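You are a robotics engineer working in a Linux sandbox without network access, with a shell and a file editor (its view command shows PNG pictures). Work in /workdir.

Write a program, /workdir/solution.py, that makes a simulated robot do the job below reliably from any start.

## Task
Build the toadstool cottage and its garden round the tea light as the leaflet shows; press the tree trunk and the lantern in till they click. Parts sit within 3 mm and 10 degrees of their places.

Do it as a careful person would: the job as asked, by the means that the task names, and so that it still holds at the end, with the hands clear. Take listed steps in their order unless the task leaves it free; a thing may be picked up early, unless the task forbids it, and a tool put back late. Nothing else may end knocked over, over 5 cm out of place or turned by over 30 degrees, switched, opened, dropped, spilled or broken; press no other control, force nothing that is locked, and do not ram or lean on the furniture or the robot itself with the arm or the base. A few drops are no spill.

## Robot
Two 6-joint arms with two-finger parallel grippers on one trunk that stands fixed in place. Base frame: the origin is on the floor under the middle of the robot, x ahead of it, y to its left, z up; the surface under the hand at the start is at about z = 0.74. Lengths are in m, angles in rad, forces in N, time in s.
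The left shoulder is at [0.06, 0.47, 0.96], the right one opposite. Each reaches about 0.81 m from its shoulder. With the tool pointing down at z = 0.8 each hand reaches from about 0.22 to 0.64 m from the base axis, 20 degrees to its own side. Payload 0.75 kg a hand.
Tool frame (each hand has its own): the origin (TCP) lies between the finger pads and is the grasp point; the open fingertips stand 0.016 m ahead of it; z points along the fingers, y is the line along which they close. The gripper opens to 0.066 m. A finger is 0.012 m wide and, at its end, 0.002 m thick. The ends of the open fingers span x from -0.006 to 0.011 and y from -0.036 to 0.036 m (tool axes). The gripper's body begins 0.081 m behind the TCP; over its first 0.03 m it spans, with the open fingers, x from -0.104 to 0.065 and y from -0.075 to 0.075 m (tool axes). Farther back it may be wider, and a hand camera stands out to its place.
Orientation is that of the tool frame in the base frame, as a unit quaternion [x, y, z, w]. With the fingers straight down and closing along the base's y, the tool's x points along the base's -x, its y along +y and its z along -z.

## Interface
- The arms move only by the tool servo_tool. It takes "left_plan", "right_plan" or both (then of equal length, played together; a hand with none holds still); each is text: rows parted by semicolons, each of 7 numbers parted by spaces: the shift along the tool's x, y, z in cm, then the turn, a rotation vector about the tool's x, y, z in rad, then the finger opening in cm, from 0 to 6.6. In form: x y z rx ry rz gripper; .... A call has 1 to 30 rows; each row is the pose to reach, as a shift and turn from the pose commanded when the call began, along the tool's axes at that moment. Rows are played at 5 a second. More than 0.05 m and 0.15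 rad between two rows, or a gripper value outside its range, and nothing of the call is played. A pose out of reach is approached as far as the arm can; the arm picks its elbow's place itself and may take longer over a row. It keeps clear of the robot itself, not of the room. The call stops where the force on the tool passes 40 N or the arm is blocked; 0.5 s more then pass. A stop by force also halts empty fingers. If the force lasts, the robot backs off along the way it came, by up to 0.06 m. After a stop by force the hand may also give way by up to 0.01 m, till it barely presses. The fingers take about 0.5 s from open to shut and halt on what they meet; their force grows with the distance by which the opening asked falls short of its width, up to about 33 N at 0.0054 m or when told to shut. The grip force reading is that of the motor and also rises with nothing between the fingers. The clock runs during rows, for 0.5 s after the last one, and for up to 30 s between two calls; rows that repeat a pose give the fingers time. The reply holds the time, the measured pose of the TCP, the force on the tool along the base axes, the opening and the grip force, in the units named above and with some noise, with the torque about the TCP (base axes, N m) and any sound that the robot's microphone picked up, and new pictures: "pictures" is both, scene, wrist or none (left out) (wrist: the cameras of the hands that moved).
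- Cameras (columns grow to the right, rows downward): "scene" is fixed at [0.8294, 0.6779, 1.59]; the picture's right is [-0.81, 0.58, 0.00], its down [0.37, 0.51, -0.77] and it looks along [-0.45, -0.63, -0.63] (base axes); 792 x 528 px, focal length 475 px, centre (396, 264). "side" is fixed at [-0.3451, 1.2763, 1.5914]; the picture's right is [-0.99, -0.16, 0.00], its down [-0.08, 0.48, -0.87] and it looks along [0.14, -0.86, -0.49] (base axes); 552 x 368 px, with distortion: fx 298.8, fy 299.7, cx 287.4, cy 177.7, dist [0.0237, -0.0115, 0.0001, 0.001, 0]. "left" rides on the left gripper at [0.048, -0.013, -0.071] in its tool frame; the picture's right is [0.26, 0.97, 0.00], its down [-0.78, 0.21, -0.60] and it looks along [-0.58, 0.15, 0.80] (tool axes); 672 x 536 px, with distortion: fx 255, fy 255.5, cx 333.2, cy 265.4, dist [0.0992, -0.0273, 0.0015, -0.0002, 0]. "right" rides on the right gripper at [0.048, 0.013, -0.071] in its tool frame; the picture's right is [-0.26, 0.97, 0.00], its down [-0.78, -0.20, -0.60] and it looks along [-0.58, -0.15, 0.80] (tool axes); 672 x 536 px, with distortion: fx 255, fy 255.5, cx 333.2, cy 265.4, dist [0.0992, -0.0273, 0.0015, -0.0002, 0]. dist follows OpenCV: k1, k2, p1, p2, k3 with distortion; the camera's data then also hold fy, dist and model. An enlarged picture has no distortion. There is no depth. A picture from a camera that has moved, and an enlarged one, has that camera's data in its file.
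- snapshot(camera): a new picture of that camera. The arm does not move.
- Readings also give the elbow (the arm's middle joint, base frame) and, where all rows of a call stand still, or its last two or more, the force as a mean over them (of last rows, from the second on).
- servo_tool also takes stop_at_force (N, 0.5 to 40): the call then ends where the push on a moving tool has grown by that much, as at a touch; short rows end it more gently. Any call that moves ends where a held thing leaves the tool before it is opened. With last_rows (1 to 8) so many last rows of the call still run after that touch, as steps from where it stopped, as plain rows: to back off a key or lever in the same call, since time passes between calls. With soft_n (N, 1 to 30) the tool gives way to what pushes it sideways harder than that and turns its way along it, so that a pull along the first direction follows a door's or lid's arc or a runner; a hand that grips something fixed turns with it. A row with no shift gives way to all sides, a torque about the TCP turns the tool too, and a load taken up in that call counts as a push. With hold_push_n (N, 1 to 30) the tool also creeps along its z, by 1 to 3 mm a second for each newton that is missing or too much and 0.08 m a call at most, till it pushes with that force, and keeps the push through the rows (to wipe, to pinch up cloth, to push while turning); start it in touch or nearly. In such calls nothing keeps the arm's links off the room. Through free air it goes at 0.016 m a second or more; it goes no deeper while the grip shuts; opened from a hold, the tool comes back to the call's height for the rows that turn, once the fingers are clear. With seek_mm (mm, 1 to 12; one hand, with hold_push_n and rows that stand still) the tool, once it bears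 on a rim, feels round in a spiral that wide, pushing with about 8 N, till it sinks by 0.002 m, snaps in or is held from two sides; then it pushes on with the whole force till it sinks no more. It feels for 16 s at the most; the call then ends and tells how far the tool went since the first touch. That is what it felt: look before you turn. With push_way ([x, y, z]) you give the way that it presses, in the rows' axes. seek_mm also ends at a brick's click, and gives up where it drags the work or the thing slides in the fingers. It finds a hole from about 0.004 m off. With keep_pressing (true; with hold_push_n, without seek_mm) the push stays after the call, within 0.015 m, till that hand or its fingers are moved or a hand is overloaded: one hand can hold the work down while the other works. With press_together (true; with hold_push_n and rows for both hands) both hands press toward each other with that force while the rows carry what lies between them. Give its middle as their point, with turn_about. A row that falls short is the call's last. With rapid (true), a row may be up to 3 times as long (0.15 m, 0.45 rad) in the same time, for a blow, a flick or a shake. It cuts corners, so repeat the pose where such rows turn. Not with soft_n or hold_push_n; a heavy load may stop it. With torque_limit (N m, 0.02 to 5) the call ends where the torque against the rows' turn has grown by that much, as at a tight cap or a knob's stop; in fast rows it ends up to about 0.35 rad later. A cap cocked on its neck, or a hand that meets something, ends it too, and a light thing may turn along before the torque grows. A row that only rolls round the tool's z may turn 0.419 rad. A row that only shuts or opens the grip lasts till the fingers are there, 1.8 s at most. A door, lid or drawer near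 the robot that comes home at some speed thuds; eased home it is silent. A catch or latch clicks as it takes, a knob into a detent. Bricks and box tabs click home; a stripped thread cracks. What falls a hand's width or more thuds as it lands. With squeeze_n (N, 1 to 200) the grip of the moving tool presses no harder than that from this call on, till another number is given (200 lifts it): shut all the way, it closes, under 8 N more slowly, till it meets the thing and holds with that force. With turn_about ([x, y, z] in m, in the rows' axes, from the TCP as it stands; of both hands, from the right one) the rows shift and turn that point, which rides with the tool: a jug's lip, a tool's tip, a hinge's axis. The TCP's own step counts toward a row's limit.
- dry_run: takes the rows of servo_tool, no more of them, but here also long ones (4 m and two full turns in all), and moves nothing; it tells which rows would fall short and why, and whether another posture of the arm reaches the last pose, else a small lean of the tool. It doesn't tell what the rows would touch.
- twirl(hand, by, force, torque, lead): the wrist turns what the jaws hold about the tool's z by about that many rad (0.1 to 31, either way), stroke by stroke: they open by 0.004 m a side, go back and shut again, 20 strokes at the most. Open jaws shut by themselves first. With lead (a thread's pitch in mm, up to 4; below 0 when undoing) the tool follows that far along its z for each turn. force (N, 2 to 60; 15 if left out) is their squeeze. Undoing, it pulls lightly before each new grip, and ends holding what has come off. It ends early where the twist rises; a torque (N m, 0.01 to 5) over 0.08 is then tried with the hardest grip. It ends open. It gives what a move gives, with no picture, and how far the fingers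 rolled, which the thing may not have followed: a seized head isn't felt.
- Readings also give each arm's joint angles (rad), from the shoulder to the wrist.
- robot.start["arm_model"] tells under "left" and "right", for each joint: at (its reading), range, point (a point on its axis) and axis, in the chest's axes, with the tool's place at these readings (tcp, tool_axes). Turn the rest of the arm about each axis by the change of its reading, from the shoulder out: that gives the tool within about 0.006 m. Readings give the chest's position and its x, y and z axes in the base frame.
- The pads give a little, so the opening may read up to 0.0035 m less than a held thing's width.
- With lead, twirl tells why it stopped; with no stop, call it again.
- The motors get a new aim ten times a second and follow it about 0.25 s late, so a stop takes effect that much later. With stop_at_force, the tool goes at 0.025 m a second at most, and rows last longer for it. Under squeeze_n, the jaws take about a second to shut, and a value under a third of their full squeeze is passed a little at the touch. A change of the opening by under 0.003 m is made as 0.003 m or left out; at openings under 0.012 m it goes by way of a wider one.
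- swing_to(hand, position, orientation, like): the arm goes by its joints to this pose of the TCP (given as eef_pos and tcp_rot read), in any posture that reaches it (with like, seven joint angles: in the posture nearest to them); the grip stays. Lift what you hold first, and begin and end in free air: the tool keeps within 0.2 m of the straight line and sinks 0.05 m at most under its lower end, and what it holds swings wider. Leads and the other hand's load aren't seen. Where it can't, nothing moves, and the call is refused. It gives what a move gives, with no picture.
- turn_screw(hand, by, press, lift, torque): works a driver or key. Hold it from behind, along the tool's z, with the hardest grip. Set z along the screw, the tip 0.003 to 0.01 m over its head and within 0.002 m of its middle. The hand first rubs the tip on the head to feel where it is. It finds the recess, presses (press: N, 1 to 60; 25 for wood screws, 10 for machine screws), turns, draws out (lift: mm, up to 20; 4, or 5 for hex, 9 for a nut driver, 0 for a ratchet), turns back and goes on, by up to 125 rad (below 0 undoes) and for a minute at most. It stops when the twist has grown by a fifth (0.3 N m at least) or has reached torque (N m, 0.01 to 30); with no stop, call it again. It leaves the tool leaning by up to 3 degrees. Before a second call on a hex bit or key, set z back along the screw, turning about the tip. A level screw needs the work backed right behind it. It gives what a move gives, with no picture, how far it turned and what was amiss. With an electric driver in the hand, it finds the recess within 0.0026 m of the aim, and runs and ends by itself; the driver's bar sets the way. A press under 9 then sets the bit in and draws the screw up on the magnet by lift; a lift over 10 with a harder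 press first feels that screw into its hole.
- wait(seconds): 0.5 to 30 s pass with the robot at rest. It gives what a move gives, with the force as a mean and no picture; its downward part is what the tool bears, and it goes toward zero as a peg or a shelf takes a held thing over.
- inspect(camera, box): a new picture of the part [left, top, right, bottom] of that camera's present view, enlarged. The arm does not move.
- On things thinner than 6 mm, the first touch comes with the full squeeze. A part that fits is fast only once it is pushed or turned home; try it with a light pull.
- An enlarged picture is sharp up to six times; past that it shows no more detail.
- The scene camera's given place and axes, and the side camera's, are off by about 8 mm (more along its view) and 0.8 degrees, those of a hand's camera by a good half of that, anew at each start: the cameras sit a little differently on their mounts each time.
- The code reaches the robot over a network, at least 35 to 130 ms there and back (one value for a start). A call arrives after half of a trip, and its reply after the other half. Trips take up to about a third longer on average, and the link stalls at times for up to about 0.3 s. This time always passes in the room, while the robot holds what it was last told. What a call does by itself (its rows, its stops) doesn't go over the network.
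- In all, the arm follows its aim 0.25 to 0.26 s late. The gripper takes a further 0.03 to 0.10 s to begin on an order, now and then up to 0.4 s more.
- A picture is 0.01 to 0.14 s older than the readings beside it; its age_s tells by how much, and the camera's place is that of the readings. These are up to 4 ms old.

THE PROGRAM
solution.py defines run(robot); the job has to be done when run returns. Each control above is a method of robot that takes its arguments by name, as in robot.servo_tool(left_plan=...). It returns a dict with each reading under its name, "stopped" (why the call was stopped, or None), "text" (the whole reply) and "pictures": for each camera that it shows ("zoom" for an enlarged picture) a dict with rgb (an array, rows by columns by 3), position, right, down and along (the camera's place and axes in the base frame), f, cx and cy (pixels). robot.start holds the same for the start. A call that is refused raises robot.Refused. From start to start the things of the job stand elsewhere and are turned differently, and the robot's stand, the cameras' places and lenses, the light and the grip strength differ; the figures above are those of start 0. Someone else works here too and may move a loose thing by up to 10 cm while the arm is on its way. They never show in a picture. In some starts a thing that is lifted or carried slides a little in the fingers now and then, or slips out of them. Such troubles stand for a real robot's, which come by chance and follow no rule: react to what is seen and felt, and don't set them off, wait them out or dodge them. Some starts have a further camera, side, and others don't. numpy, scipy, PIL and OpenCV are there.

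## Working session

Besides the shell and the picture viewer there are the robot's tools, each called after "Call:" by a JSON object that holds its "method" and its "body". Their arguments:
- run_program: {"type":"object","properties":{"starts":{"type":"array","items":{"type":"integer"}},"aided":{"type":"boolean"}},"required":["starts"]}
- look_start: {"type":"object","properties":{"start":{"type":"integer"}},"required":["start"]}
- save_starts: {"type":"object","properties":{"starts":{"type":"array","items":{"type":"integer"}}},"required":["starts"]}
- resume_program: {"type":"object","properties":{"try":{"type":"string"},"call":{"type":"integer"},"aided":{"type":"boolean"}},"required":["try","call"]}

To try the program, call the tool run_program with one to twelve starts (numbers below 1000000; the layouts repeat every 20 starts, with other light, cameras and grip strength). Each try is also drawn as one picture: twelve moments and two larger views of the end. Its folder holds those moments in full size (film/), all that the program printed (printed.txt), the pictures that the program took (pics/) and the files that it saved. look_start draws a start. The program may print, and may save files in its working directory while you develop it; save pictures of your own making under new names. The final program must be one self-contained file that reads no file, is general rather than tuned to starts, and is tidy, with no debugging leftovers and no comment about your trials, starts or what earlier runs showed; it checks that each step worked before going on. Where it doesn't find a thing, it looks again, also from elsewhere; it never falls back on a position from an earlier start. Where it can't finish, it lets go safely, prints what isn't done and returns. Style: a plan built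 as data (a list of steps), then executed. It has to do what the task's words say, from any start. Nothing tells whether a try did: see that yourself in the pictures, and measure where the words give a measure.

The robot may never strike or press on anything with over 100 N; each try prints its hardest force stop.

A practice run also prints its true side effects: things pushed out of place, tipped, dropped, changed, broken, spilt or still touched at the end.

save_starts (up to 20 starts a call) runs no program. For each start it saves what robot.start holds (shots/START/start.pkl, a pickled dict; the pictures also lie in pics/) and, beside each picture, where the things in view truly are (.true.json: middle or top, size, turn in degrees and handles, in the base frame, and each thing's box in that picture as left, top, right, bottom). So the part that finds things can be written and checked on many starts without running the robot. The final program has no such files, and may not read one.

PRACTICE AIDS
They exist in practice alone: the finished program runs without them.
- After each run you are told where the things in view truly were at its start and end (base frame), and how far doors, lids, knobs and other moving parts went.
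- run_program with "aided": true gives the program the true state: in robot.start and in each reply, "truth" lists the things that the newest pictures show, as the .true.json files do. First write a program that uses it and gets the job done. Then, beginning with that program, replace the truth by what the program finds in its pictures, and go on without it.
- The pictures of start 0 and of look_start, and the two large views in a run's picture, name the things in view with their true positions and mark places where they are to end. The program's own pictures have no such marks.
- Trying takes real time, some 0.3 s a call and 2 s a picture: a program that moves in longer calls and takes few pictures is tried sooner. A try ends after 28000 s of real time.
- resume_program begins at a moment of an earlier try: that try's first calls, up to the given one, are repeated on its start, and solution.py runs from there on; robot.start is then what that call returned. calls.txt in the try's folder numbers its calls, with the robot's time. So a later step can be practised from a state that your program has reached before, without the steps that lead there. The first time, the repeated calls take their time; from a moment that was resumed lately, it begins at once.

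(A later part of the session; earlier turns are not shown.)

Call:
{"method": "run_program", "body": {"starts": [80,81,82,83,84,85,86,87,88,89,90,91]}}

```text
start 80: the program ran to its end; ended at 2231 s after 973 calls; force stops 0; side effects: none; picture: runs/028_start80/film.png
truly, at the start (base frame, m): electric tea light middle [0.431, 0.011, 0.764], turned -13.0 degrees; cottage wall middle [0.322, 0.289, 0.774], turned 92.0 degrees; brown door panel middle [0.347, 0.223, 0.767], turned 145.0 degrees; blue window panel middle [0.615, 0.068, 0.759], turned 107.0 degrees; blue window panel middle [0.557, -0.28, 0.759], turned -125.0 degrees; red toadstool roof middle [0.463, -0.211, 0.774], turned -133.0 degrees; white roof spot middle [0.558, 0.359, 0.75], turned 164.0 degrees; white roof spot middle [0.422, 0.208, 0.759], turned -104.0 degrees; white roof spot middle [0.44, -0.054, 0.759], turned 47.0 degrees; white roof spot middle [0.507, 0.152, 0.759], turned 63.0 degrees; large tree tier middle [0.419, 0.327, 0.757], turned -116.0 degrees; medium tree tier middle [0.654, -0.129, 0.748], turned 79.0 degrees; small tree tier middle [0.5, 0.255, 0.761], turned -90.0 degrees; white fence middle [0.595, -0.165, 0.771], turned -90.0 degrees; white fence middle [0.595, -0.24, 0.771], turned -90.0 degrees; tree trunk middle [0.595, -0.3, 0.788], turned -90.0 degrees
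truly, at the end (base frame, m): electric tea light middle [0.537, 0.025, 0.785], turned -28.0 degrees; cottage wall middle [0.538, 0.024, 0.794], turned -91.0 degrees; brown door panel middle [0.513, 0.025, 0.794], turned -91.0 degrees; blue window panel middle [0.538, 0.049, 0.801], turned 179.0 degrees; blue window panel middle [0.538, 0.0, 0.801], turned 179.0 degrees; red toadstool roof middle [0.537, 0.024, 0.837], turned 179.0 degrees; white roof spot middle [0.51, 0.025, 0.837], turned 161.0 degrees; white roof spot middle [0.538, 0.051, 0.837], turned -14.0 degrees; white roof spot middle [0.564, 0.023, 0.837], turned 16.0 degrees; white roof spot middle [0.537, -0.003, 0.837], turned -14.0 degrees; large tree tier middle [0.545, -0.054, 0.797], turned -170.0 degrees; medium tree tier middle [0.546, -0.054, 0.813], turned -130.0 degrees; small tree tier middle [0.545, -0.054, 0.833], turned -171.0 degrees; white fence middle [0.492, 0.062, 0.777], turned -118.0 degrees; white fence middle [0.484, -0.018, 0.777], turned -90.0 degrees; tree trunk middle [0.545, -0.054, 0.795], turned -82.0 degrees
1 -0.1] lag [-2.8  18.63  7.06 -6.38  2.96 -6.6 ]
[939]   TEXT ['heard: snap'] {'heard': 'snap'}
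[939]   press [ 0.01 -0.11 -8.45] F [-1.51 -0.48  5.68] M [ 0.01 -0.09 -0.12] moved [-0.43 -0.46 -0.58] lag [ -1.86  22.57   8.55 -13.08  -0.45   1.14]
[942]   slide right [-0.13  0.09 25.  ] short [-0.48 -0.13  2.47] F [ 1.2   1.05 -2.74]
[945]   m270 lantern s=0.86 n=535 d(  0.1  -0.7  -0.3)mm (  0.8   0.0   0.0)deg doubt 0.14
[945]     height -0.2 aside 0.54 turn 0.7
[945] SEATED lantern d(  0.0  -0.5  -0.2)mm (  0.6   0.1   0.0)deg
[973] CONFIRM ['tea light 0.00/0 0.0', 'door 0.64/19 0.9', 'window 0.00/0 0.0', 'window 0.00/0 0.0', 'roof 0.89/349 0.8', 'spot 0.68/82 0.3', 'spot 0.55/47 1.0', 'spot 0.71/72 1.4', 'spot 0.49/51 1.6', 'large tier 0.00/0 0.0', 'medium tier 0.00/0 0.0', 'small tier 0.77/153 0.6', 'fence 0.53/165 0.4', 'fence 0.60/118 0.7', 'lantern 0.76/215 0.5']
[973] SURVEY 103 new: [] lack [] moved [('rack', 1.9)]
The cottage and its garden are built.
[973] END real 3610
                                                                                                                                                                                                                                                                                                                                                                                                                                                                                                                                                                                                                                                                                                                                                                                                                                                                                                                                                                                                                                                                                                                                                                                                                                                                                                                                                                                                                                                                                                                                                           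 .

start 81: the program ran to its end; ended at 2040 s after 895 calls; force stops 0; side effects: none; picture: runs/028_start81/film.png
truly, at the start (base frame, m): electric tea light middle [0.338, -0.346, 0.764], turned 101.0 degrees; cottage wall middle [0.439, 0.088, 0.774], turned -46.0 degrees; brown door panel middle [0.315, -0.272, 0.767], turned -131.0 degrees; blue window panel middle [0.612, 0.102, 0.747], turned 93.0 degrees; blue window panel middle [0.272, 0.038, 0.759], turned 113.0 degrees; red toadstool roof middle [0.45, -0.285, 0.774], turned -78.0 degrees; white roof spot middle [0.335, 0.202, 0.759], turned 109.0 degrees; white roof spot middle [0.311, 0.246, 0.75], turned -59.0 degrees; white roof spot middle [0.338, 0.074, 0.759], turned 131.0 degrees; white roof spot middle [0.387, -0.007, 0.759], turned 114.0 degrees; large tree tier middle [0.47, 0.224, 0.757], turned 100.0 degrees; medium tree tier middle [0.477, -0.45, 0.753], turned 117.0 degrees; small tree tier middle [0.45, 0.155, 0.761], turned -90.0 degrees; white fence middle [0.545, -0.265, 0.771], turned -90.0 degrees; white fence middle [0.545, -0.34, 0.771], turned -90.0 degrees; tree trunk middle [0.545, -0.4, 0.788], turned -90.0 degrees
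truly, at the end (base frame, m): cottage wall middle [0.488, -0.076, 0.794], turned -89.0 degrees; brown door panel middle [0.464, -0.077, 0.794], turned -89.0 degrees; blue window panel middle [0.487, -0.052, 0.801], turned 1.0 degrees; red toadstool roof middle [0.489, -0.076, 0.837], turned -89.0 degrees; white roof spot middle [0.462, -0.076, 0.837], turned -130.0 degrees; white roof spot middle [0.488, -0.049, 0.838], turned 93.0 degrees; white roof spot middle [0.515, -0.076, 0.837], turned 131.0 degrees; large tree tier middle [0.496, -0.153, 0.797], turned 70.0 degrees; medium tree tier middle [0.496, -0.154, 0.813], turned -90.0 degrees; small tree tier middle [0.496, -0.153, 0.833], turned -130.0 degrees; white fence middle [0.442, -0.038, 0.777], turned -118.0 degrees; white fence middle [0.434, -0.117, 0.777], turned 90.0 degrees; tree trunk middle [0.496, -0.154, 0.795], turned -34.0 degrees; garden lantern middle [0.45, -0.162, 0.787], turned -129.0 degrees; pink mailer right inner wall middle [0.395, 0.576, 0.741], turned to 0.0 degrees (shut 90.0, open 0.0); pink mailer right wall top middle [0.395, 0.605, 0.741], turned to 0.0 degrees (shut 90.0, open 0.0)
truly, parts that move: pink mailer right inner wall turns from 90 (shut) to 0 (open) degrees: 0 at the start, 0 to 0 on the way, 0 at the end; pink mailer right wall top turns from 90 (shut) to 0 (open) degrees: 0 at the start, 0 to 0 on the way, 0 at the end
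5 -0.08 -0.02] lag [  1.7   23.35   7.74 -25.25  -9.73   0.73]
[862]   TEXT ['heard: snap'] {'heard': 'snap'}
[862]   press [ -0.09  -0.01 -14.09] F [ 1.72  1.61 10.83] M [ 0.17  0.02 -0.07] moved [ 0.83 -0.59 -1.03] lag [  3.59  23.53  12.16 -28.34  -8.88  -1.33]
[865]   slide right [-0.47  0.35 24.99] short [4.34 0.65 5.48] F [ 4.55  1.8  -2.89]
[868]   m273 lantern s=0.90 n=577 d( -0.2  -0.1  -0.1)mm ( -0.2  -0.4   0.0)deg doubt 0.11
[868]     height -0.1 aside 0.18 turn 0.2
[868] SEATED lantern d(  0.0  -0.2  -0.1)mm ( -0.1  -0.1   0.0)deg
[895] CONFIRM ['tea light 0.00/0 0.0', 'door 0.44/18 1.4', 'window 0.00/0 0.0', 'window 0.00/0 0.0', 'roof 0.89/356 1.1', 'spot 0.69/62 1.1', 'spot 0.67/77 1.4', 'spot 0.74/76 1.0', 'spot 0.61/84 0.8', 'large tier 0.00/0 0.0', 'medium tier 0.00/0 0.0', 'small tier 0.74/169 0.4', 'fence 0.52/143 0.9', 'fence 0.58/126 0.7', 'lantern 0.77/187 0.6']
[895] SURVEY 102 new: [] lack [] moved []
The cottage and its garden are built.
[895] END real 3466
                                                                                                                                                                                                                                                                                                                                                                                                                                                                                                                                                                                                                                                                                                                                                                                                                                                                                                                                                                                                                                                                                                                                                                                                                                                                                                                                                                                                                                                          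                                                                                                  .

start 82: the program ran to its end; ended at 2580 s after 1077 calls; force stops 0; side effects: none; picture: runs/028_start82/film.png
truly, at the start (base frame, m): electric tea light middle [0.484, 0.337, 0.764], turned -1.0 degrees; cottage wall middle [0.381, 0.283, 0.774], turned 148.0 degrees; brown door panel middle [0.5, -0.311, 0.767], turned 88.0 degrees; blue window panel middle [0.536, 0.206, 0.759], turned -168.0 degrees; blue window panel middle [0.431, -0.172, 0.759], turned -132.0 degrees; red toadstool roof middle [0.435, -0.076, 0.774], turned 21.0 degrees; white roof spot middle [0.506, 0.267, 0.759], turned -141.0 degrees; white roof spot middle [0.592, 0.16, 0.759], turned -101.0 degrees; white roof spot middle [0.62, 0.328, 0.759], turned -179.0 degrees; white roof spot middle [0.417, 0.02, 0.759], turned -107.0 degrees; large tree tier middle [0.404, 0.2, 0.757], turned 85.0 degrees; medium tree tier middle [0.443, -0.348, 0.754], turned 179.0 degrees; small tree tier middle [0.55, 0.255, 0.761], turned -90.0 degrees; white fence middle [0.645, -0.165, 0.771], turned -90.0 degrees; white fence middle [0.645, -0.24, 0.771], turned -90.0 degrees; tree trunk middle [0.645, -0.3, 0.788], turned -90.0 degrees
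truly, at the end (base frame, m): cottage wall middle [0.587, 0.024, 0.794], turned -90.0 degrees; brown door panel middle [0.564, 0.023, 0.794], turned -90.0 degrees; blue window panel middle [0.588, 0.048, 0.801], turned -180.0 degrees; red toadstool roof middle [0.588, 0.024, 0.837], turned 0.0 degrees; white roof spot middle [0.588, 0.051, 0.837], turned -167.0 degrees; white roof spot middle [0.588, -0.003, 0.837], turned 13.0 degrees; white roof spot middle [0.561, 0.024, 0.837], turned 163.0 degrees; white roof spot middle [0.615, 0.024, 0.838], turned 143.0 degrees; large tree tier middle [0.595, -0.053, 0.797], turned 70.0 degrees; medium tree tier middle [0.595, -0.053, 0.813], turned -50.0 degrees; small tree tier middle [0.595, -0.053, 0.833], turned -170.0 degrees; white fence middle [0.541, 0.063, 0.777], turned -118.0 degrees; white fence middle [0.533, -0.017, 0.777], turned -89.0 degrees; tree trunk middle [0.595, -0.054, 0.795], turned -84.0 degrees; garden lantern middle [0.549, -0.062, 0.787], turned -77.0 degrees; pink mailer right inner wall middle [0.495, 0.676, 0.741], turned to 0.0 degrees (shut 90.0, open 0.0)
truly, parts that move: pink mailer right inner wall turns from 90 (shut) to 0 (open) degrees: 0 at the start, 0 to 0 on the way, 0 at the end
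-0.12 -0.31] lag [  3.78  25.43  13.33 -19.49  -4.15  -2.02]
[1043]   TEXT ['heard: snap'] {'heard': 'snap'}
[1043]   press [ -0.     0.   -11.27] F [1.59 1.07 7.76] M [0.14 0.04 0.13] moved [-0.17 -0.19 -0.89] lag [  1.37  30.01   8.89 -26.42  -3.39   3.88]
[1046]   slide right [-0.12  0.02 25.  ] short [2.66 1.69 8.8 ] F [ 6.11  3.01 -3.01]
[1049]   m309 lantern s=0.87 n=544 d( -0.0  -0.1   0.3)mm ( -0.1  -0.0   0.0)deg doubt 0.15
[1049]     height 0.2 aside 0.06 turn 0.1
[1049] SEATED lantern d( -0.0  -0.1   0.2)mm ( -0.1   0.0  -0.0)deg
[1077] CONFIRM ['tea light 0.00/0 0.0', 'door 0.52/76 1.1', 'window 0.00/0 0.0', 'window 0.00/0 0.0', 'roof 0.89/313 0.4', 'spot 0.67/71 0.6', 'spot 0.72/86 0.5', 'spot 0.63/60 0.8', 'spot 0.62/64 0.4', 'large tier 0.00/0 0.0', 'medium tier 0.00/0 0.0', 'small tier 0.80/174 1.3', 'fence 0.63/170 1.2', 'fence 0.77/197 0.9', 'lantern 0.75/203 0.6']
[1077] SURVEY 101 new: [] lack [] moved []
The cottage and its garden are built.
[1077] END real 4058
                                                                                                                                                                                                                                                                                                                                                                                                                                                                                                                                                                                                                                                                                                                                                                                                                                                                                                                                                                                                                                                                                                                                                                                                                                                                                                                                                                                                                                                          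                                                                                                  .

start 83: the program ran to its end; ended at 1664 s after 760 calls; force stops 0; side effects: none; picture: runs/028_start83/film.png
truly, at the start (base frame, m): electric tea light middle [0.333, 0.248, 0.764], turned 119.0 degrees; cottage wall middle [0.505, 0.215, 0.774], turned -82.0 degrees; brown door panel middle [0.323, -0.177, 0.767], turned -159.0 degrees; blue window panel middle [0.631, 0.221, 0.759], turned -70.0 degrees; blue window panel middle [0.428, 0.253, 0.759], turned 146.0 degrees; red toadstool roof middle [0.458, -0.132, 0.774], turned 156.0 degrees; white roof spot middle [0.459, 0.35, 0.759], turned 66.0 degrees; white roof spot middle [0.343, 0.081, 0.759], turned 34.0 degrees; white roof spot middle [0.55, 0.353, 0.759], turned -6.0 degrees; white roof spot middle [0.324, 0.127, 0.759], turned 161.0 degrees; large tree tier middle [0.64, 0.35, 0.756], turned -66.0 degrees; medium tree tier middle [0.415, -0.276, 0.756], turned 66.0 degrees; small tree tier middle [0.5, 0.305, 0.761], turned -90.0 degrees; white fence middle [0.595, -0.115, 0.771], turned -90.0 degrees; white fence middle [0.595, -0.19, 0.771], turned -90.0 degrees; tree trunk middle [0.595, -0.25, 0.788], turned -90.0 degrees
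truly, at the end (base frame, m): cottage wall middle [0.538, 0.074, 0.794], turned -90.0 degrees; brown door panel middle [0.513, 0.073, 0.794], turned -90.0 degrees; blue window panel middle [0.538, 0.049, 0.801], turned 0.0 degrees; blue window panel middle [0.538, 0.098, 0.801], turned 0.0 degrees; red toadstool roof middle [0.537, 0.074, 0.837], turned 90.0 degrees; white roof spot middle [0.537, 0.101, 0.838], turned 171.0 degrees; white roof spot middle [0.564, 0.074, 0.837], turned -49.0 degrees; white roof spot middle [0.51, 0.074, 0.837], turned 17.0 degrees; large tree tier middle [0.546, -0.003, 0.797], turned -90.0 degrees; medium tree tier middle [0.546, -0.003, 0.813], turned -89.0 degrees; small tree tier middle [0.546, -0.004, 0.833], turned -170.0 degrees; white fence middle [0.492, 0.112, 0.777], turned -118.0 degrees; white fence middle [0.484, 0.033, 0.777], turned -89.0 degrees; tree trunk middle [0.546, -0.004, 0.795], turned -40.0 degrees; garden lantern middle [0.5, -0.012, 0.787], turned 16.0 degrees
 lag [ -1.74  27.59  11.03 -33.61  -8.24   0.23]
[727]   TEXT ['heard: snap'] {'heard': 'snap'}
[727]   press [ -0.03  -0.11 -14.09] F [ 3.47  3.46 11.38] M [0.25 0.04 0.04] moved [ 0.36 -0.12 -1.04] lag [ -0.09  33.78  15.01 -43.24  -4.     7.02]
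[730]   slide right [-0.14  0.04 25.  ] short [ 2.89  1.97 10.88] F [ 5.77  3.47 -3.95]
[733]   m244 lantern s=0.77 n=444 d(  0.2  -0.0  -0.2)mm (  0.4  -0.0  -0.0)deg doubt 0.17
[733]     height -0.3 aside 0.33 turn 0.6
[733] SEATED lantern d(  0.1  -0.3  -0.3)mm (  0.6  -0.0  -0.0)deg
[760] CONFIRM ['tea light 0.00/0 0.0', 'door 0.47/41 1.7', 'window 0.00/0 0.0', 'window 0.05/7 0.2', 'roof 0.88/421 1.1', 'spot 0.74/96 1.5', 'spot 0.76/93 1.4', 'spot 0.75/80 1.5', 'spot 0.62/78 1.5', 'large tier 0.00/0 0.0', 'medium tier 0.00/0 0.0', 'small tier 0.73/179 1.4', 'fence 0.60/134 0.5', 'fence 0.63/156 1.0', 'lantern 0.69/182 0.6']
[760] SURVEY 101 new: [] lack [] moved [('block', 1.9)]
The cottage and its garden are built.
[760] END real 2952
                                                                                                                                                                                                                                                                                                                                                                                                                                                                                                                                                                                                                                                                                                                                                                                                                                                                                                                                                                                                                                                                                                                                                                                                                                                                                                                                                                                                                                                                                                                                                            .

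start 84: the program ran to its end; ended at 1948 s after 900 calls; force stops 0; side effects: none; picture: runs/028_start84/film.png
truly, at the start (base frame, m): electric tea light middle [0.344, 0.141, 0.764], turned 42.0 degrees; cottage wall middle [0.656, 0.362, 0.771], turned -18.0 degrees; brown door panel middle [0.35, 0.336, 0.767], turned 55.0 degrees; blue window panel middle [0.316, 0.202, 0.759], turned 149.0 degrees; blue window panel middle [0.395, 0.018, 0.759], turned 164.0 degrees; red toadstool roof middle [0.436, -0.287, 0.774], turned 85.0 degrees; white roof spot middle [0.42, 0.264, 0.759], turned -147.0 degrees; white roof spot middle [0.631, 0.115, 0.759], turned 146.0 degrees; white roof spot middle [0.313, 0.29, 0.75], turned -34.0 degrees; white roof spot middle [0.64, 0.183, 0.75], turned 59.0 degrees; large tree tier middle [0.408, 0.187, 0.757], turned 8.0 degrees; medium tree tier middle [0.342, 0.008, 0.756], turned 51.0 degrees; small tree tier middle [0.5, 0.305, 0.761], turned -90.0 degrees; white fence middle [0.595, -0.115, 0.771], turned -90.0 degrees; white fence middle [0.595, -0.19, 0.771], turned -90.0 degrees; tree trunk middle [0.595, -0.25, 0.788], turned -90.0 degrees
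truly, at the end (base frame, m): electric tea light middle [0.537, 0.074, 0.785], turned -6.0 degrees; cottage wall middle [0.538, 0.074, 0.794], turned -89.0 degrees; brown door panel middle [0.514, 0.074, 0.794], turned -89.0 degrees; blue window panel middle [0.538, 0.099, 0.801], turned 1.0 degrees; blue window panel middle [0.539, 0.05, 0.801], turned -180.0 degrees; red toadstool roof middle [0.538, 0.075, 0.837], turned 0.0 degrees; white roof spot middle [0.538, 0.102, 0.837], turned 168.0 degrees; white roof spot middle [0.565, 0.074, 0.837], turned -163.0 degrees; white roof spot middle [0.511, 0.075, 0.837], turned -50.0 degrees; white roof spot middle [0.538, 0.048, 0.837], turned 73.0 degrees; large tree tier middle [0.546, -0.004, 0.797], turned 109.0 degrees; medium tree tier middle [0.546, -0.004, 0.813], turned -10.0 degrees; small tree tier middle [0.546, -0.004, 0.833], turned -9.0 degrees; white fence middle [0.492, 0.112, 0.777], turned -118.0 degrees; white fence middle [0.484, 0.032, 0.777], turned -90.0 degrees; tree trunk middle [0.546, -0.004, 0.795], turned -107.0 degrees
63  -8.07]
[866]   TEXT ['heard: snap'] {'heard': 'snap'}
[866]   press [  0.12   0.03 -16.91] F [ 1.45  0.86 14.78] M [0.21 0.07 0.05] moved [-0.93 -0.6  -2.18] lag [ -1.16  37.25  29.02 -25.93  -1.55  -6.89]
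[869]   slide right [-0.12  0.02 25.  ] short [ 2.77  3.85 17.49] F [ 2.55  1.81 -2.8 ]
[872]     anchor [ 0.13  0.23 -0.49]
[872]   m272 lantern s=0.90 n=578 d(  0.3  -0.1   0.3)mm ( -0.2   0.3  -0.0)deg doubt 0.12
[872]     height -0.2 aside 0.11 turn 0.2
[872] SEATED lantern d(  0.0  -0.1  -0.2)mm (  0.0  -0.2   0.0)deg
[900] CONFIRM ['tea light 0.00/0 0.0', 'door 0.62/18 1.1', 'window 0.00/0 0.0', 'window 0.00/0 0.0', 'roof 0.90/342 0.8', 'spot 0.69/104 0.6', 'spot 0.73/69 1.1', 'spot 0.74/71 0.7', 'spot 0.70/74 0.9', 'large tier 0.00/0 0.0', 'medium tier 0.00/0 0.0', 'small tier 0.72/161 0.8', 'fence 0.60/147 0.8', 'fence 0.67/180 0.5', 'lantern 0.77/185 0.4']
[900] SURVEY 102 new: [] lack [] moved [('block', 2.3)]
The cottage and its garden are built.
[900] END real 3439
                                                                                                                                                                                                                                                                                                                                                                                                                                                                                                                                                                                                                                                                                                                                                                                                                                                                                                                                                                                                                                                                                                                                                                                                                                                                                                                                                                                                                                                                                                                                                            .

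start 85: the program did not end by itself; ended at 938 s after 405 calls; force stops 0; side effects: none; picture: runs/028_start85/film.png
truly, at the start (base frame, m): electric tea light middle [0.627, -0.114, 0.764], turned -10.0 degrees; cottage wall middle [0.356, 0.03, 0.774], turned 25.0 degrees; brown door panel middle [0.335, 0.158, 0.767], turned 88.0 degrees; blue window panel middle [0.563, 0.33, 0.759], turned -171.0 degrees; blue window panel middle [0.303, -0.123, 0.755], turned -3.0 degrees; red toadstool roof middle [0.481, -0.188, 0.774], turned -3.0 degrees; white roof spot middle [0.633, 0.091, 0.759], turned 129.0 degrees; white roof spot middle [0.32, 0.303, 0.759], turned -170.0 degrees; white roof spot middle [0.629, 0.136, 0.759], turned 82.0 degrees; white roof spot middle [0.424, 0.015, 0.759], turned 111.0 degrees; large tree tier middle [0.472, 0.313, 0.757], turned 40.0 degrees; medium tree tier middle [0.358, -0.166, 0.756], turned -15.0 degrees; small tree tier middle [0.5, 0.255, 0.761], turned -90.0 degrees; white fence middle [0.595, -0.165, 0.771], turned -90.0 degrees; white fence middle [0.595, -0.24, 0.771], turned -90.0 degrees; tree trunk middle [0.595, -0.3, 0.788], turned -90.0 degrees
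truly, at the end (base frame, m): electric tea light middle [0.537, 0.024, 0.785], turned 25.0 degrees; cottage wall middle [0.537, 0.024, 0.794], turned -90.0 degrees; brown door panel middle [0.512, 0.023, 0.794], turned -90.0 degrees; blue window panel middle [0.537, 0.048, 0.801], turned 179.0 degrees; blue window panel middle [0.536, -0.001, 0.801], turned -180.0 degrees; red toadstool roof middle [0.536, 0.024, 0.837], turned -91.0 degrees; white roof spot middle [0.607, 0.094, 0.755], turned 110.0 degrees; white roof spot middle [0.32, 0.303, 0.759], turned -170.0 degrees; white roof spot middle [0.537, 0.051, 0.838], turned 157.0 degrees; white roof spot middle [0.509, 0.024, 0.837], turned 155.0 degrees; large tree tier middle [0.472, 0.313, 0.757], turned 40.0 degrees; medium tree tier middle [0.358, -0.166, 0.756], turned -15.0 degrees; small tree tier middle [0.5, 0.255, 0.761], turned -90.0 degrees; white fence middle [0.595, -0.165, 0.771], turned -90.0 degrees; white fence middle [0.595, -0.24, 0.771], turned -90.0 degrees; tree trunk middle [0.595, -0.3, 0.788], turned -90.0 degrees
 2.1
[363] SEATED spot d(  0.2  -0.0   0.1)mm ( -2.1  -0.4   0.2)deg
[363] ===== 7 spot real 1519 clock 860.9
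[363] PICK spot left [439.11  24.84  10.37] tilt 8 w 16.6 open 27.6 q [-0.86  0.94  1.01 -0.1   1.07  0.04]
[367]   m101 spot s=0.75 n=222 d( -0.1   0.1  -0.3)mm (  0.3  -0.3   0.0)deg doubt 0.37
[370]   m102 spot s=0.84 n=372 d(  0.1   0.1  -0.1)mm (  0.0   0.0  -0.0)deg doubt 0.22
[371]   slide left [  0.68  -0.39 -13.4 ] short [ 1.12 -0.98  1.95] F [-1.54  1.88  1.6 ]
[372]   m103 spot s=0.84 n=197 d( -0.1   0.0   0.1)mm (  0.2   0.0  -0.0)deg doubt 0.33
[373]   slide left [ 0.    0.   11.87] short [-1.06  1.06 -2.21] F [ 1.97 -2.06 -2.5 ]
[375]   settle left d(  1.2  -0.1   1.0)mm (  0.0   0.0   0.0)deg x2 left [ 0.37  0.18 -0.32]
[377]   slide left [  0.17   0.08 -11.94] short [ 0.73 -0.13  1.26] F [-1.65  2.01  1.68]
[378]   m104 spot s=0.88 n=195 d( -0.0   0.0  -0.0)mm (  0.0   0.0  -0.0)deg doubt 0.35
[379]   fingers left span 0.0 opening 15.4 grip 18.5
[379]   held  pad in thing [ 0.15  0.01 17.16]
[380]   slide left [ 0.  0. 35.] short [-0.45  0.25 -3.85] F [ 1.25 -1.57 -2.79]
[381]   m105 spot s=0.83 n=146 d(  0.6   1.0   1.9)mm (  3.5  -1.6   0.0)deg doubt 0.40
[381] PLACE spot [530.13  34.08  79.83] tilt 36 drop 3 open 27.9 q [-0.89  0.78  1.16  0.52  0.8  -1.02]
[386]   m107 spot s=0.84 n=269 d( -0.2  -0.0  -0.1)mm ( -0.1   0.2  -0.0)deg doubt 0.36
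[386]     height 19.2 aside 1.93 turn 0.1
[388]   settle left d(  0.4   0.5  -4.7)mm (  0.0   0.0   0.0)deg x2 left [ 0.8  -0.09 -0.55]
[392]   m109 spot s=0.83 n=273 d(  0.1  -0.0   0.1)mm ( -0.0  -0.0  -0.0)deg doubt 0.35
[392]     height 15.9 aside 0.44 turn 0.2
[393]   slide left [ 4.72 -0.14 -8.88] short [ 0.38 -0.3  -0.85] F [-3.51  3.83  0.99]
[396]   m111 spot s=0.80 n=224 d(  0.3  -0.3  -0.0)mm ( -0.7  -0.9  -0.4)deg doubt 0.53
[396]     height 6.6 aside 0.47 turn 0.9
[397]   slide left [ 2.39 -0.08 -4.51] short [0.47 0.29 0.73] F [-3.59  3.8   1.06]
[400]   m112 roof s=0.88 n=370 d( -0.7  -0.2   0.1)mm ( -0.2   0.1  -0.2)deg doubt 0.10
[400]   m113 spot s=0.86 n=193 d(  0.3   0.0   0.0)mm (  0.4  -0.6   0.3)deg doubt 0.65
[400]     height 0.5 aside 0.63 turn 1.2
[402]   slide left [-11.71   0.2   22.09] short [ 0.79 -2.55  1.45] F [ 4.32 -4.95 -2.23]
[405]   m115 spot s=0.89 n=221 d( -0.0  -0.2   0.1)mm (  0.8  -3.0   0.5)deg doubt 0.73
[405]     height 0.1 aside 0.19 turn 3.1
[405] SEATED spot d( -0.1  -0.2   0.1)mm (  0.8  -3.0   0.4)deg
[405] ===== 8 spot real 1627 clock 937.4

start 86: the program ran to its end; ended at 2095 s after 932 calls; force stops 0; side effects: none; picture: runs/028_start86/film.png
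truly, at the start (base frame, m): electric tea light middle [0.303, 0.262, 0.76], turned 97.0 degrees; cottage wall middle [0.332, 0.009, 0.774], turned 100.0 degrees; brown door panel middle [0.633, -0.183, 0.767], turned -75.0 degrees; blue window panel middle [0.441, 0.135, 0.759], turned 145.0 degrees; blue window panel middle [0.423, -0.331, 0.759], turned -46.0 degrees; red toadstool roof middle [0.5, -0.185, 0.774], turned -78.0 degrees; white roof spot middle [0.348, 0.285, 0.759], turned 98.0 degrees; white roof spot middle [0.508, 0.338, 0.759], turned -17.0 degrees; white roof spot middle [0.644, -0.095, 0.75], turned 95.0 degrees; white roof spot middle [0.425, 0.074, 0.759], turned -118.0 degrees; large tree tier middle [0.434, 0.308, 0.757], turned 44.0 degrees; medium tree tier middle [0.341, -0.171, 0.756], turned 7.0 degrees; small tree tier middle [0.5, 0.255, 0.761], turned -90.0 degrees; white fence middle [0.595, -0.165, 0.771], turned -90.0 degrees; white fence middle [0.595, -0.24, 0.771], turned -90.0 degrees; tree trunk middle [0.595, -0.3, 0.788], turned -90.0 degrees
truly, at the end (base frame, m): cottage wall middle [0.538, 0.025, 0.794], turned -90.0 degrees; blue window panel middle [0.538, 0.05, 0.801], turned -180.0 degrees; red toadstool roof middle [0.538, 0.025, 0.837], turned 0.0 degrees; white roof spot middle [0.511, 0.025, 0.838], turned 87.0 degrees; white roof spot middle [0.538, 0.052, 0.837], turned -72.0 degrees; white roof spot middle [0.565, 0.025, 0.837], turned -18.0 degrees; large tree tier middle [0.546, -0.053, 0.797], turned 71.0 degrees; medium tree tier middle [0.546, -0.053, 0.813], turned 71.0 degrees; small tree tier middle [0.546, -0.053, 0.833], turned -11.0 degrees; white fence middle [0.491, 0.063, 0.777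], turned -118.0 degrees; white fence middle [0.484, -0.017, 0.777], turned -90.0 degrees; tree trunk middle [0.546, -0.053, 0.795], turned -44.0 degrees; garden lantern middle [0.5, -0.061, 0.787], turned -73.0 degrees
68]
[898]   TEXT ['heard: snap'] {'heard': 'snap'}
[898]   press [-0.03 -0.06 -8.45] F [0.57 1.1  6.57] M [ 0.06 -0.04  0.02] moved [-0.44 -0.14 -0.89] lag [ -1.3   15.96   7.61 -28.96   1.72   4.43]
[901]   slide right [-0.12  0.04 25.  ] short [2.33 2.18 4.29] F [ 5.84  2.89 -2.85]
[904]     anchor [ 0.08  0.39 -0.57]
[904]   m278 lantern s=0.85 n=632 d( -0.0  -0.3  -0.2)mm (  0.3  -0.3   0.0)deg doubt 0.13
[904]     height -0.2 aside 0.24 turn 0.5
[904] SEATED lantern d(  0.0  -0.2  -0.2)mm (  0.3  -0.3   0.0)deg
[932] CONFIRM ['tea light 0.00/0 0.0', 'door 0.56/36 1.3', 'window 0.00/0 0.0', 'window 0.00/0 0.0', 'roof 0.88/309 1.2', 'spot 0.67/74 1.5', 'spot 0.73/96 1.1', 'spot 0.65/60 1.0', 'spot 0.43/57 1.5', 'large tier 0.00/0 0.0', 'medium tier 0.00/0 0.0', 'small tier 0.78/151 1.1', 'fence 0.62/152 1.0', 'fence 0.67/194 0.4', 'lantern 0.77/194 0.7']
[932] SURVEY 103 new: [] lack [] moved [('spot', 1.6), ('spot', 1.6)]
The cottage and its garden are built.
[932] END real 3502
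                                                                                                                                                                                                                                                                                                                                                                                                                                                                                                                                                                                                                                                                                                                                                                                                                                                                                                                                                                                                                                                                                                                                                                                                                                                                                                                                                                                                                                                                                                                                                            .

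start 87: the program ran to its end; ended at 1890 s after 829 calls; force stops 0; side effects: none; picture: runs/028_start87/film.png
truly, at the start (base frame, m): electric tea light middle [0.268, -0.181, 0.764], turned 44.0 degrees; cottage wall middle [0.599, 0.252, 0.771], turned 86.0 degrees; brown door panel middle [0.472, 0.209, 0.767], turned 146.0 degrees; blue window panel middle [0.299, 0.207, 0.759], turned -44.0 degrees; blue window panel middle [0.369, 0.08, 0.759], turned 9.0 degrees; red toadstool roof middle [0.464, -0.153, 0.774], turned -106.0 degrees; white roof spot middle [0.387, 0.163, 0.759], turned 92.0 degrees; white roof spot middle [0.488, 0.366, 0.759], turned 143.0 degrees; white roof spot middle [0.597, 0.037, 0.75], turned -55.0 degrees; white roof spot middle [0.371, 0.352, 0.759], turned -23.0 degrees; large tree tier middle [0.396, 0.286, 0.757], turned -73.0 degrees; medium tree tier middle [0.337, -0.259, 0.756], turned -166.0 degrees; small tree tier middle [0.45, 0.305, 0.761], turned -90.0 degrees; white fence middle [0.545, -0.115, 0.771], turned -90.0 degrees; white fence middle [0.545, -0.19, 0.771], turned -90.0 degrees; tree trunk middle [0.545, -0.25, 0.788], turned -90.0 degrees
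truly, at the end (base frame, m): cottage wall middle [0.488, 0.074, 0.794], turned -90.0 degrees; brown door panel middle [0.464, 0.073, 0.794], turned -90.0 degrees; blue window panel middle [0.489, 0.098, 0.801], turned 0.0 degrees; red toadstool roof middle [0.489, 0.073, 0.837], turned 180.0 degrees; white roof spot middle [0.489, 0.046, 0.837], turned -40.0 degrees; white roof spot middle [0.462, 0.073, 0.837], turned 101.0 degrees; white roof spot middle [0.515, 0.073, 0.837], turned 18.0 degrees; white roof spot middle [0.489, 0.1, 0.837], turned -107.0 degrees; large tree tier middle [0.495, -0.004, 0.797], turned 70.0 degrees; medium tree tier middle [0.496, -0.004, 0.813], turned 110.0 degrees; small tree tier middle [0.496, -0.004, 0.833], turned -49.0 degrees; white fence middle [0.442, 0.112, 0.777], turned -118.0 degrees; white fence middle [0.434, 0.032, 0.777], turned -90.0 degrees; tree trunk middle [0.496, -0.004, 0.795], turned -51.0 degrees; garden lantern middle [0.45, -0.012, 0.787], turned -74.0 degrees; pink mailer right inner wall middle [0.395, 0.726, 0.741], turned to 0.0 degrees (shut 90.0, open 0.0)
truly, parts that move: pink mailer right inner wall turns from 90 (shut) to 0 (open) degrees: 0 at the start, 0 to 0 on the way, 0 at the end
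.1 ] lag [  0.08  20.52   7.5  -17.08  -5.56   1.36]
[796]   TEXT ['heard: snap'] {'heard': 'snap'}
[796]   press [  0.01   0.01 -11.27] F [-0.71 -0.92  9.61] M [ 0.09 -0.01 -0.05] moved [ 0.66 -0.77 -0.9 ] lag [  0.46  27.78   8.22 -22.48   0.25  -0.62]
[799]   slide right [-0.11 -0.01 25.  ] short [0.98 1.08 8.67] F [ 1.13  1.16 -2.91]
[802]   m254 lantern s=0.84 n=528 d(  0.0   0.0   0.3)mm ( -0.1  -0.0  -0.0)deg doubt 0.13
[802]     height 0.1 aside 0.15 turn 0.1
[802] SEATED lantern d( -0.0  -0.1   0.1)mm (  0.1  -0.0  -0.0)deg
[829] CONFIRM ['tea light 0.00/0 0.0', 'door 0.00/0 0.0', 'window 0.00/0 0.0', 'window 0.00/0 0.0', 'roof 0.81/381 2.1', 'spot 0.54/69 1.6', 'spot 0.75/74 1.7', 'spot 0.74/99 1.8', 'spot 0.68/87 1.8', 'large tier 0.00/0 0.0', 'medium tier 0.00/0 0.0', 'small tier 0.70/202 0.6', 'fence 0.56/82 0.9', 'fence 0.59/154 0.5', 'lantern 0.63/115 0.8']
[829] SURVEY 102 new: [] lack [] moved [('spot', 1.5)]
The cottage and its garden are built.
[829] END real 3411
                                                                                                                                                                                                                                                                                                                                                                                                                                                                                                                                                                                                                                                                                                                                                                                                                                                                                                                                                                                                                                                                                                                                                                                                                                                                                                                                                                                                                                                          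                                                                                                  .

start 88: the program ran to its end; ended at 2146 s after 961 calls; force stops 0; side effects: none; picture: runs/028_start88/film.png
truly, at the start (base frame, m): electric tea light middle [0.384, -0.14, 0.764], turned 39.0 degrees; cottage wall middle [0.455, 0.165, 0.774], turned -82.0 degrees; brown door panel middle [0.379, 0.243, 0.767], turned -165.0 degrees; blue window panel middle [0.309, 0.225, 0.759], turned 67.0 degrees; blue window panel middle [0.338, 0.166, 0.759], turned 176.0 degrees; red toadstool roof middle [0.35, -0.227, 0.774], turned -101.0 degrees; white roof spot middle [0.6, 0.202, 0.75], turned 163.0 degrees; white roof spot middle [0.443, 0.331, 0.759], turned 176.0 degrees; white roof spot middle [0.578, 0.116, 0.759], turned 141.0 degrees; white roof spot middle [0.587, 0.274, 0.75], turned -147.0 degrees; large tree tier middle [0.268, 0.089, 0.757], turned -105.0 degrees; medium tree tier middle [0.6, -0.29, 0.752], turned 152.0 degrees; small tree tier middle [0.45, 0.255, 0.761], turned -90.0 degrees; white fence middle [0.545, -0.165, 0.771], turned -90.0 degrees; white fence middle [0.545, -0.24, 0.771], turned -90.0 degrees; tree trunk middle [0.545, -0.3, 0.788], turned -90.0 degrees
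truly, at the end (base frame, m): cottage wall middle [0.484, 0.02, 0.794], turned -87.0 degrees; brown door panel middle [0.46, 0.018, 0.794], turned -87.0 degrees; blue window panel middle [0.484, 0.044, 0.801], turned 3.0 degrees; blue window panel middle [0.486, -0.005, 0.801], turned 3.0 degrees; red toadstool roof middle [0.485, 0.02, 0.837], turned -176.0 degrees; white roof spot middle [0.486, -0.007, 0.837], turned 110.0 degrees; white roof spot middle [0.458, 0.018, 0.837], turned -159.0 degrees; white roof spot middle [0.512, 0.022, 0.837], turned -159.0 degrees; white roof spot middle [0.483, 0.047, 0.837], turned 111.0 degrees; large tree tier middle [0.497, -0.057, 0.797], turned -128.0 degrees; medium tree tier middle [0.497, -0.058, 0.813], turned -167.0 degrees; small tree tier middle [0.496, -0.057, 0.833], turned 149.0 degrees; white fence middle [0.436, 0.055, 0.777], turned -115.0 degrees; white fence middle [0.433, -0.025, 0.777], turned -87.0 degrees; tree trunk middle [0.497, -0.057, 0.795], turned -66.0 degrees; garden lantern middle [0.451, -0.068, 0.787], turned -59.0 degrees
[ -1.83  24.44   5.68 -22.1   -9.78   5.85]
[931]   slide right [-0.09 -0.   25.  ] short [2.9  1.47 5.42] F [ 5.1   2.64 -3.02]
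[934]   m281 lantern s=0.78 n=585 d(  0.5  -0.5  -0.0)mm ( -0.3  -0.5   0.0)deg doubt 0.15
[934]     height -0.2 aside 0.64 turn 0.6
[934] SEATED lantern d(  0.4  -0.5  -0.2)mm ( -0.3  -0.6  -0.0)deg
[961] CONFIRM ['tea light 0.00/0 0.0', 'door 0.00/0 0.0', 'window 0.00/0 0.0', 'window 0.00/0 0.0', 'roof 0.84/370 2.0', 'spot 0.58/67 2.0', 'spot 0.75/70 1.7', 'spot 0.80/91 1.8', 'spot 0.67/74 2.2', 'large tier 0.00/0 0.0', 'medium tier 0.00/0 0.0', 'small tier 0.70/163 1.4', 'fence 0.50/124 0.5', 'fence 0.65/113 0.9', 'lantern 0.63/106 1.0']
[961] SURVEY 102 new: [] lack [] moved [('tea light', 1.7), ('wall', 1.7), ('window', 2.0), ('window', 2.0), ('roof', 2.4), ('spot', 2.5), ('spot', 2.8), ('spot', 2.7), ('spot', 3.1), ('trunk', 2.1), ('large tier', 2.3), ('medium tier', 2.5), ('small tier', 2.7)]
The cottage and its garden are built.
[961] END real 3648
                                                                                                                                                                                                                                                                                                                                                                                                                                                                                                                                                                                                                                                                                                                                                                                                                                                                                                                                                                                                                                                                                                                                                                                                                                                                                                                                                                                                                                                                                                                                                            .

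start 89: the program ran to its end; ended at 2370 s after 1081 calls; force stops 0; side effects: none; picture: runs/028_start89/film.png
truly, at the start (base frame, m): electric tea light middle [0.472, -0.048, 0.764], turned 164.0 degrees; cottage wall middle [0.475, 0.252, 0.774], turned -169.0 degrees; brown door panel middle [0.373, 0.211, 0.767], turned -72.0 degrees; blue window panel middle [0.384, 0.141, 0.759], turned 41.0 degrees; blue window panel middle [0.366, -0.008, 0.759], turned 155.0 degrees; red toadstool roof middle [0.481, -0.181, 0.774], turned 112.0 degrees; white roof spot middle [0.477, 0.349, 0.75], turned 175.0 degrees; white roof spot middle [0.618, 0.347, 0.75], turned -160.0 degrees; white roof spot middle [0.699, 0.214, 0.75], turned 30.0 degrees; white roof spot middle [0.616, 0.236, 0.759], turned -5.0 degrees; large tree tier middle [0.399, 0.272, 0.757], turned 57.0 degrees; medium tree tier middle [0.487, -0.292, 0.756], turned 65.0 degrees; small tree tier middle [0.55, 0.255, 0.761], turned -90.0 degrees; white fence middle [0.645, -0.165, 0.771], turned -90.0 degrees; white fence middle [0.645, -0.24, 0.771], turned -90.0 degrees; tree trunk middle [0.645, -0.3, 0.788], turned -90.0 degrees
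truly, at the end (base frame, m): cottage wall middle [0.59, 0.026, 0.794], turned -89.0 degrees; brown door panel middle [0.565, 0.025, 0.794], turned -89.0 degrees; blue window panel middle [0.59, 0.051, 0.801], turned -179.0 degrees; red toadstool roof middle [0.59, 0.026, 0.837], turned -180.0 degrees; white roof spot middle [0.563, 0.026, 0.837], turned 163.0 degrees; white roof spot middle [0.59, 0.053, 0.837], turned 168.0 degrees; white roof spot middle [0.59, -0.001, 0.837], turned 140.0 degrees; white roof spot middle [0.617, 0.026, 0.837], turned -101.0 degrees; large tree tier middle [0.599, -0.052, 0.797], turned 110.0 degrees; medium tree tier middle [0.599, -0.052, 0.813], turned -9.0 degrees; small tree tier middle [0.599, -0.053, 0.833], turned -169.0 degrees; white fence middle [0.543, 0.063, 0.777], turned -117.0 degrees; white fence middle [0.536, -0.018, 0.777], turned -89.0 degrees; tree trunk middle [0.598, -0.053, 0.795], turned -91.0 degrees; garden lantern middle [0.552, -0.061, 0.787], turned -121.0 degrees; pink mailer right inner wall middle [0.495, 0.676, 0.741], turned to 0.0 degrees (shut 90.0, open 0.0)
truly, parts that move: pink mailer right inner wall turns from 90 (shut) to 0 (open) degrees: 0 at the start, 0 to 0 on the way, 0 at the end
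ard': 'snap'}
[1048]   press [ -0.07  -0.09 -11.27] F [-0.89 -0.78 10.77] M [0.18 0.1  0.01] moved [-0.04 -0.11 -1.08] lag [  1.27  32.1    9.35 -29.69  -4.6   -1.41]
[1051]   slide right [ 0.    0.03 25.  ] short [ 3.96  1.74 11.5 ] F [ 5.95  3.14 -4.18]
[1054]   m305 base s=0.72 n=218 d(  0.1  -0.4  -0.1)mm (  0.5  -0.4  -0.3)deg doubt 0.12
[1054]   m306 lantern s=0.86 n=480 d( -0.3  -0.3  -0.5)mm (  0.5  -0.3  -0.0)deg doubt 0.19
[1054]     height 0.2 aside 0.08 turn 0.0
[1054] SEATED lantern d( -0.0   0.1   0.2)mm (  0.0   0.0  -0.0)deg
[1081] CONFIRM ['tea light 0.00/0 0.0', 'door 0.47/86 0.8', 'window 0.00/0 0.0', 'window 0.00/0 0.0', 'roof 0.88/272 0.7', 'spot 0.68/76 0.6', 'spot 0.68/53 0.7', 'spot 0.70/47 0.9', 'spot 0.49/59 1.2', 'large tier 0.00/0 0.0', 'medium tier 0.00/0 0.0', 'small tier 0.74/165 1.0', 'fence 0.60/180 0.4', 'fence 0.63/164 0.9', 'lantern 0.71/204 0.7']
[1081] SURVEY 102 new: [] lack [] moved []
The cottage and its garden are built.
[1081] END real 3848
                                                                                                                                                                                                                                                                                                                                                                                                                                                                                                                                                                                                                                                                                                                                                                                                                                                                                                                                                                                                                                                                                                                                                                                                                                                                                                                                                                                                                                                          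                                                                                                  .

start 90: the program ran to its end; ended at 1812 s after 828 calls; force stops 0; side effects: none; picture: runs/028_start90/film.png
truly, at the start (base frame, m): electric tea light middle [0.63, -0.077, 0.764], turned -133.0 degrees; cottage wall middle [0.449, 0.151, 0.774], turned -86.0 degrees; brown door panel middle [0.421, -0.12, 0.767], turned -117.0 degrees; blue window panel middle [0.322, 0.106, 0.759], turned -24.0 degrees; blue window panel middle [0.332, -0.099, 0.759], turned -176.0 degrees; red toadstool roof middle [0.369, -0.285, 0.774], turned 17.0 degrees; white roof spot middle [0.584, 0.348, 0.75], turned -113.0 degrees; white roof spot middle [0.494, 0.331, 0.759], turned -52.0 degrees; white roof spot middle [0.357, 0.334, 0.759], turned -64.0 degrees; white roof spot middle [0.346, 0.172, 0.759], turned 52.0 degrees; large tree tier middle [0.416, 0.02, 0.757], turned -121.0 degrees; medium tree tier middle [0.663, -0.172, 0.748], turned 134.0 degrees; small tree tier middle [0.5, 0.255, 0.761], turned -90.0 degrees; white fence middle [0.595, -0.165, 0.771], turned -90.0 degrees; white fence middle [0.595, -0.24, 0.771], turned -90.0 degrees; tree trunk middle [0.595, -0.3, 0.788], turned -90.0 degrees
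truly, at the end (base frame, m): cottage wall middle [0.537, 0.024, 0.794], turned -90.0 degrees; brown door panel middle [0.512, 0.024, 0.794], turned -91.0 degrees; blue window panel middle [0.537, 0.048, 0.801], turned 180.0 degrees; blue window panel middle [0.537, -0.001, 0.801], turned -180.0 degrees; red toadstool roof middle [0.537, 0.024, 0.837], turned 180.0 degrees; white roof spot middle [0.537, 0.051, 0.837], turned -168.0 degrees; white roof spot middle [0.536, -0.003, 0.837], turned 12.0 degrees; white roof spot middle [0.51, 0.024, 0.837], turned -50.0 degrees; white roof spot middle [0.563, 0.024, 0.837], turned -50.0 degrees; large tree tier middle [0.545, -0.053, 0.797], turned -130.0 degrees; medium tree tier middle [0.545, -0.054, 0.813], turned 149.0 degrees; small tree tier middle [0.545, -0.054, 0.833], turned -10.0 degrees; white fence middle [0.491, 0.062, 0.777], turned -118.0 degrees; white fence middle [0.483, -0.018, 0.777], turned -91.0 degrees; tree trunk middle [0.545, -0.054, 0.795], turned -75.0 degrees; garden lantern middle [0.499, -0.062, 0.787], turned -92.0 degrees
ed [ 0.  -0.  -0.1] lag [ -0.35  18.58   6.24 -18.13  -1.78   4.17]
[794]   TEXT ['heard: snap'] {'heard': 'snap'}
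[794]   press [ 0.    0.01 -8.45] F [0.18 0.43 6.83] M [ 0.18 -0.11 -0.1 ] moved [-0.1   0.01 -0.99] lag [ -0.44  20.53  13.02 -16.09  -1.25  -2.08]
[797]   slide right [-0.2   0.01 25.  ] short [0.83 0.89 2.14] F [ 0.78  1.   -3.23]
[800]   m259 lantern s=0.88 n=493 d(  0.0   0.0   0.1)mm ( -0.1   0.0  -0.0)deg doubt 0.13
[800]     height 0.2 aside 0.03 turn 0.1
[800] SEATED lantern d(  0.0   0.0   0.2)mm ( -0.1   0.0   0.0)deg
[828] CONFIRM ['tea light 0.00/0 0.0', 'door 0.60/43 1.0', 'window 0.00/0 0.0', 'window 0.00/0 0.0', 'roof 0.88/437 0.5', 'spot 0.70/101 0.9', 'spot 0.67/114 0.7', 'spot 0.65/77 1.1', 'spot 0.61/79 0.7', 'large tier 0.00/0 0.0', 'medium tier 0.00/0 0.0', 'small tier 0.76/169 0.7', 'fence 0.55/161 0.4', 'fence 0.65/172 1.3', 'lantern 0.69/217 0.4']
[828] SURVEY 102 new: [] lack [] moved []
The cottage and its garden are built.
[828] END real 3174
                                                                                                                                                                                                                                                                                                                                                                                                                                                                                                                                                                                                                                                                                                                                                                                                                                                                                                                                                                                                                                                                                                                                                                                                                                                                                                                                                                                                                                                                                                                                                            .

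start 91: the program ran to its end; ended at 1703 s after 689 calls; force stops 0; side effects: none; picture: runs/028_start91/film.png
truly, at the start (base frame, m): electric tea light middle [0.273, -0.038, 0.764], turned 140.0 degrees; cottage wall middle [0.455, 0.065, 0.774], turned -82.0 degrees; brown door panel middle [0.288, -0.206, 0.767], turned -121.0 degrees; blue window panel middle [0.29, 0.153, 0.759], turned -103.0 degrees; blue window panel middle [0.378, -0.002, 0.759], turned 90.0 degrees; red toadstool roof middle [0.45, -0.285, 0.774], turned -78.0 degrees; white roof spot middle [0.353, 0.177, 0.759], turned 59.0 degrees; white roof spot middle [0.48, 0.2, 0.759], turned -94.0 degrees; white roof spot middle [0.381, 0.087, 0.759], turned 170.0 degrees; white roof spot middle [0.485, 0.235, 0.759], turned -110.0 degrees; large tree tier middle [0.601, 0.259, 0.748], turned -26.0 degrees; medium tree tier middle [0.6, -0.177, 0.752], turned 10.0 degrees; small tree tier middle [0.45, 0.155, 0.761], turned -90.0 degrees; white fence middle [0.545, -0.265, 0.771], turned -90.0 degrees; white fence middle [0.545, -0.34, 0.771], turned -90.0 degrees; tree trunk middle [0.545, -0.4, 0.788], turned -90.0 degrees
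truly, at the end (base frame, m): electric tea light middle [0.488, -0.076, 0.785], turned 127.0 degrees; cottage wall middle [0.487, -0.075, 0.794], turned -90.0 degrees; brown door panel middle [0.462, -0.075, 0.794], turned -90.0 degrees; blue window panel middle [0.486, -0.051, 0.801], turned 180.0 degrees; blue window panel middle [0.487, -0.1, 0.801], turned 0.0 degrees; red toadstool roof middle [0.486, -0.075, 0.837], turned -90.0 degrees; white roof spot middle [0.486, -0.102, 0.837], turned -73.0 degrees; white roof spot middle [0.459, -0.075, 0.837], turned 49.0 degrees; white roof spot middle [0.513, -0.075, 0.837], turned 162.0 degrees; white roof spot middle [0.487, -0.048, 0.837], turned -167.0 degrees; large tree tier middle [0.601, 0.259, 0.748], turned -26.0 degrees; medium tree tier middle [0.6, -0.177, 0.752], turned 10.0 degrees; small tree tier middle [0.45, 0.155, 0.761], turned -90.0 degrees; white fence middle [0.545, -0.265, 0.771], turned -90.0 degrees; white fence middle [0.545, -0.34, 0.771], turned -90.0 degrees; tree trunk middle [0.495, -0.154, 0.795], turned -91.0 degrees
eal 2526 clock 1516.4
Looking anew, as a large tier has not been found.
[664] CONFIRM ['tea light 0.00/0 0.0', 'door 0.41/20 0.4', 'window 0.00/0 0.0', 'window 0.00/0 0.0', 'roof 0.91/386 1.0', 'spot 0.70/84 0.7', 'spot 0.71/82 1.1', 'spot 0.84/100 0.8', 'spot 0.77/92 1.1', 'trunk 0.80/150 1.2']
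[664] SURVEY 106 new: [] lack ['large tier'] moved [('block', 2.1)]
[664] ===== 11 large tier real 2626 clock 1612.3
Looking anew, as a large tier has not been found.
[666]   look left NO GRID
[689] CONFIRM ['tea light 0.00/0 0.0', 'door 0.00/0 0.0', 'window 0.44/20 1.1', 'window 0.00/0 0.0', 'roof 0.90/364 1.0', 'spot 0.70/83 0.7', 'spot 0.64/70 1.3', 'spot 0.73/62 1.1', 'spot 0.68/79 1.1', 'trunk 0.80/127 0.3']
[689] SURVEY 107 new: [] lack ['large tier'] moved [('block', 1.5)]
[689] ===== 11 large tier real 2714 clock 1702.8
Looking anew, as a large tier has not been found.
  File "solution.py", line 2520, in work
    self.survey()
    
 RuntimeError('too many rounds')
[689] END real 2714
                                                                                                                                                                                                                                                                                                                                                                                                                                                                                                                                                                                                                                                                                                                                                                                                                                                                                                                                                                                                                                                                                                                                                                                                                                                                                                                                                                                                                                                                                                                                                            .
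```

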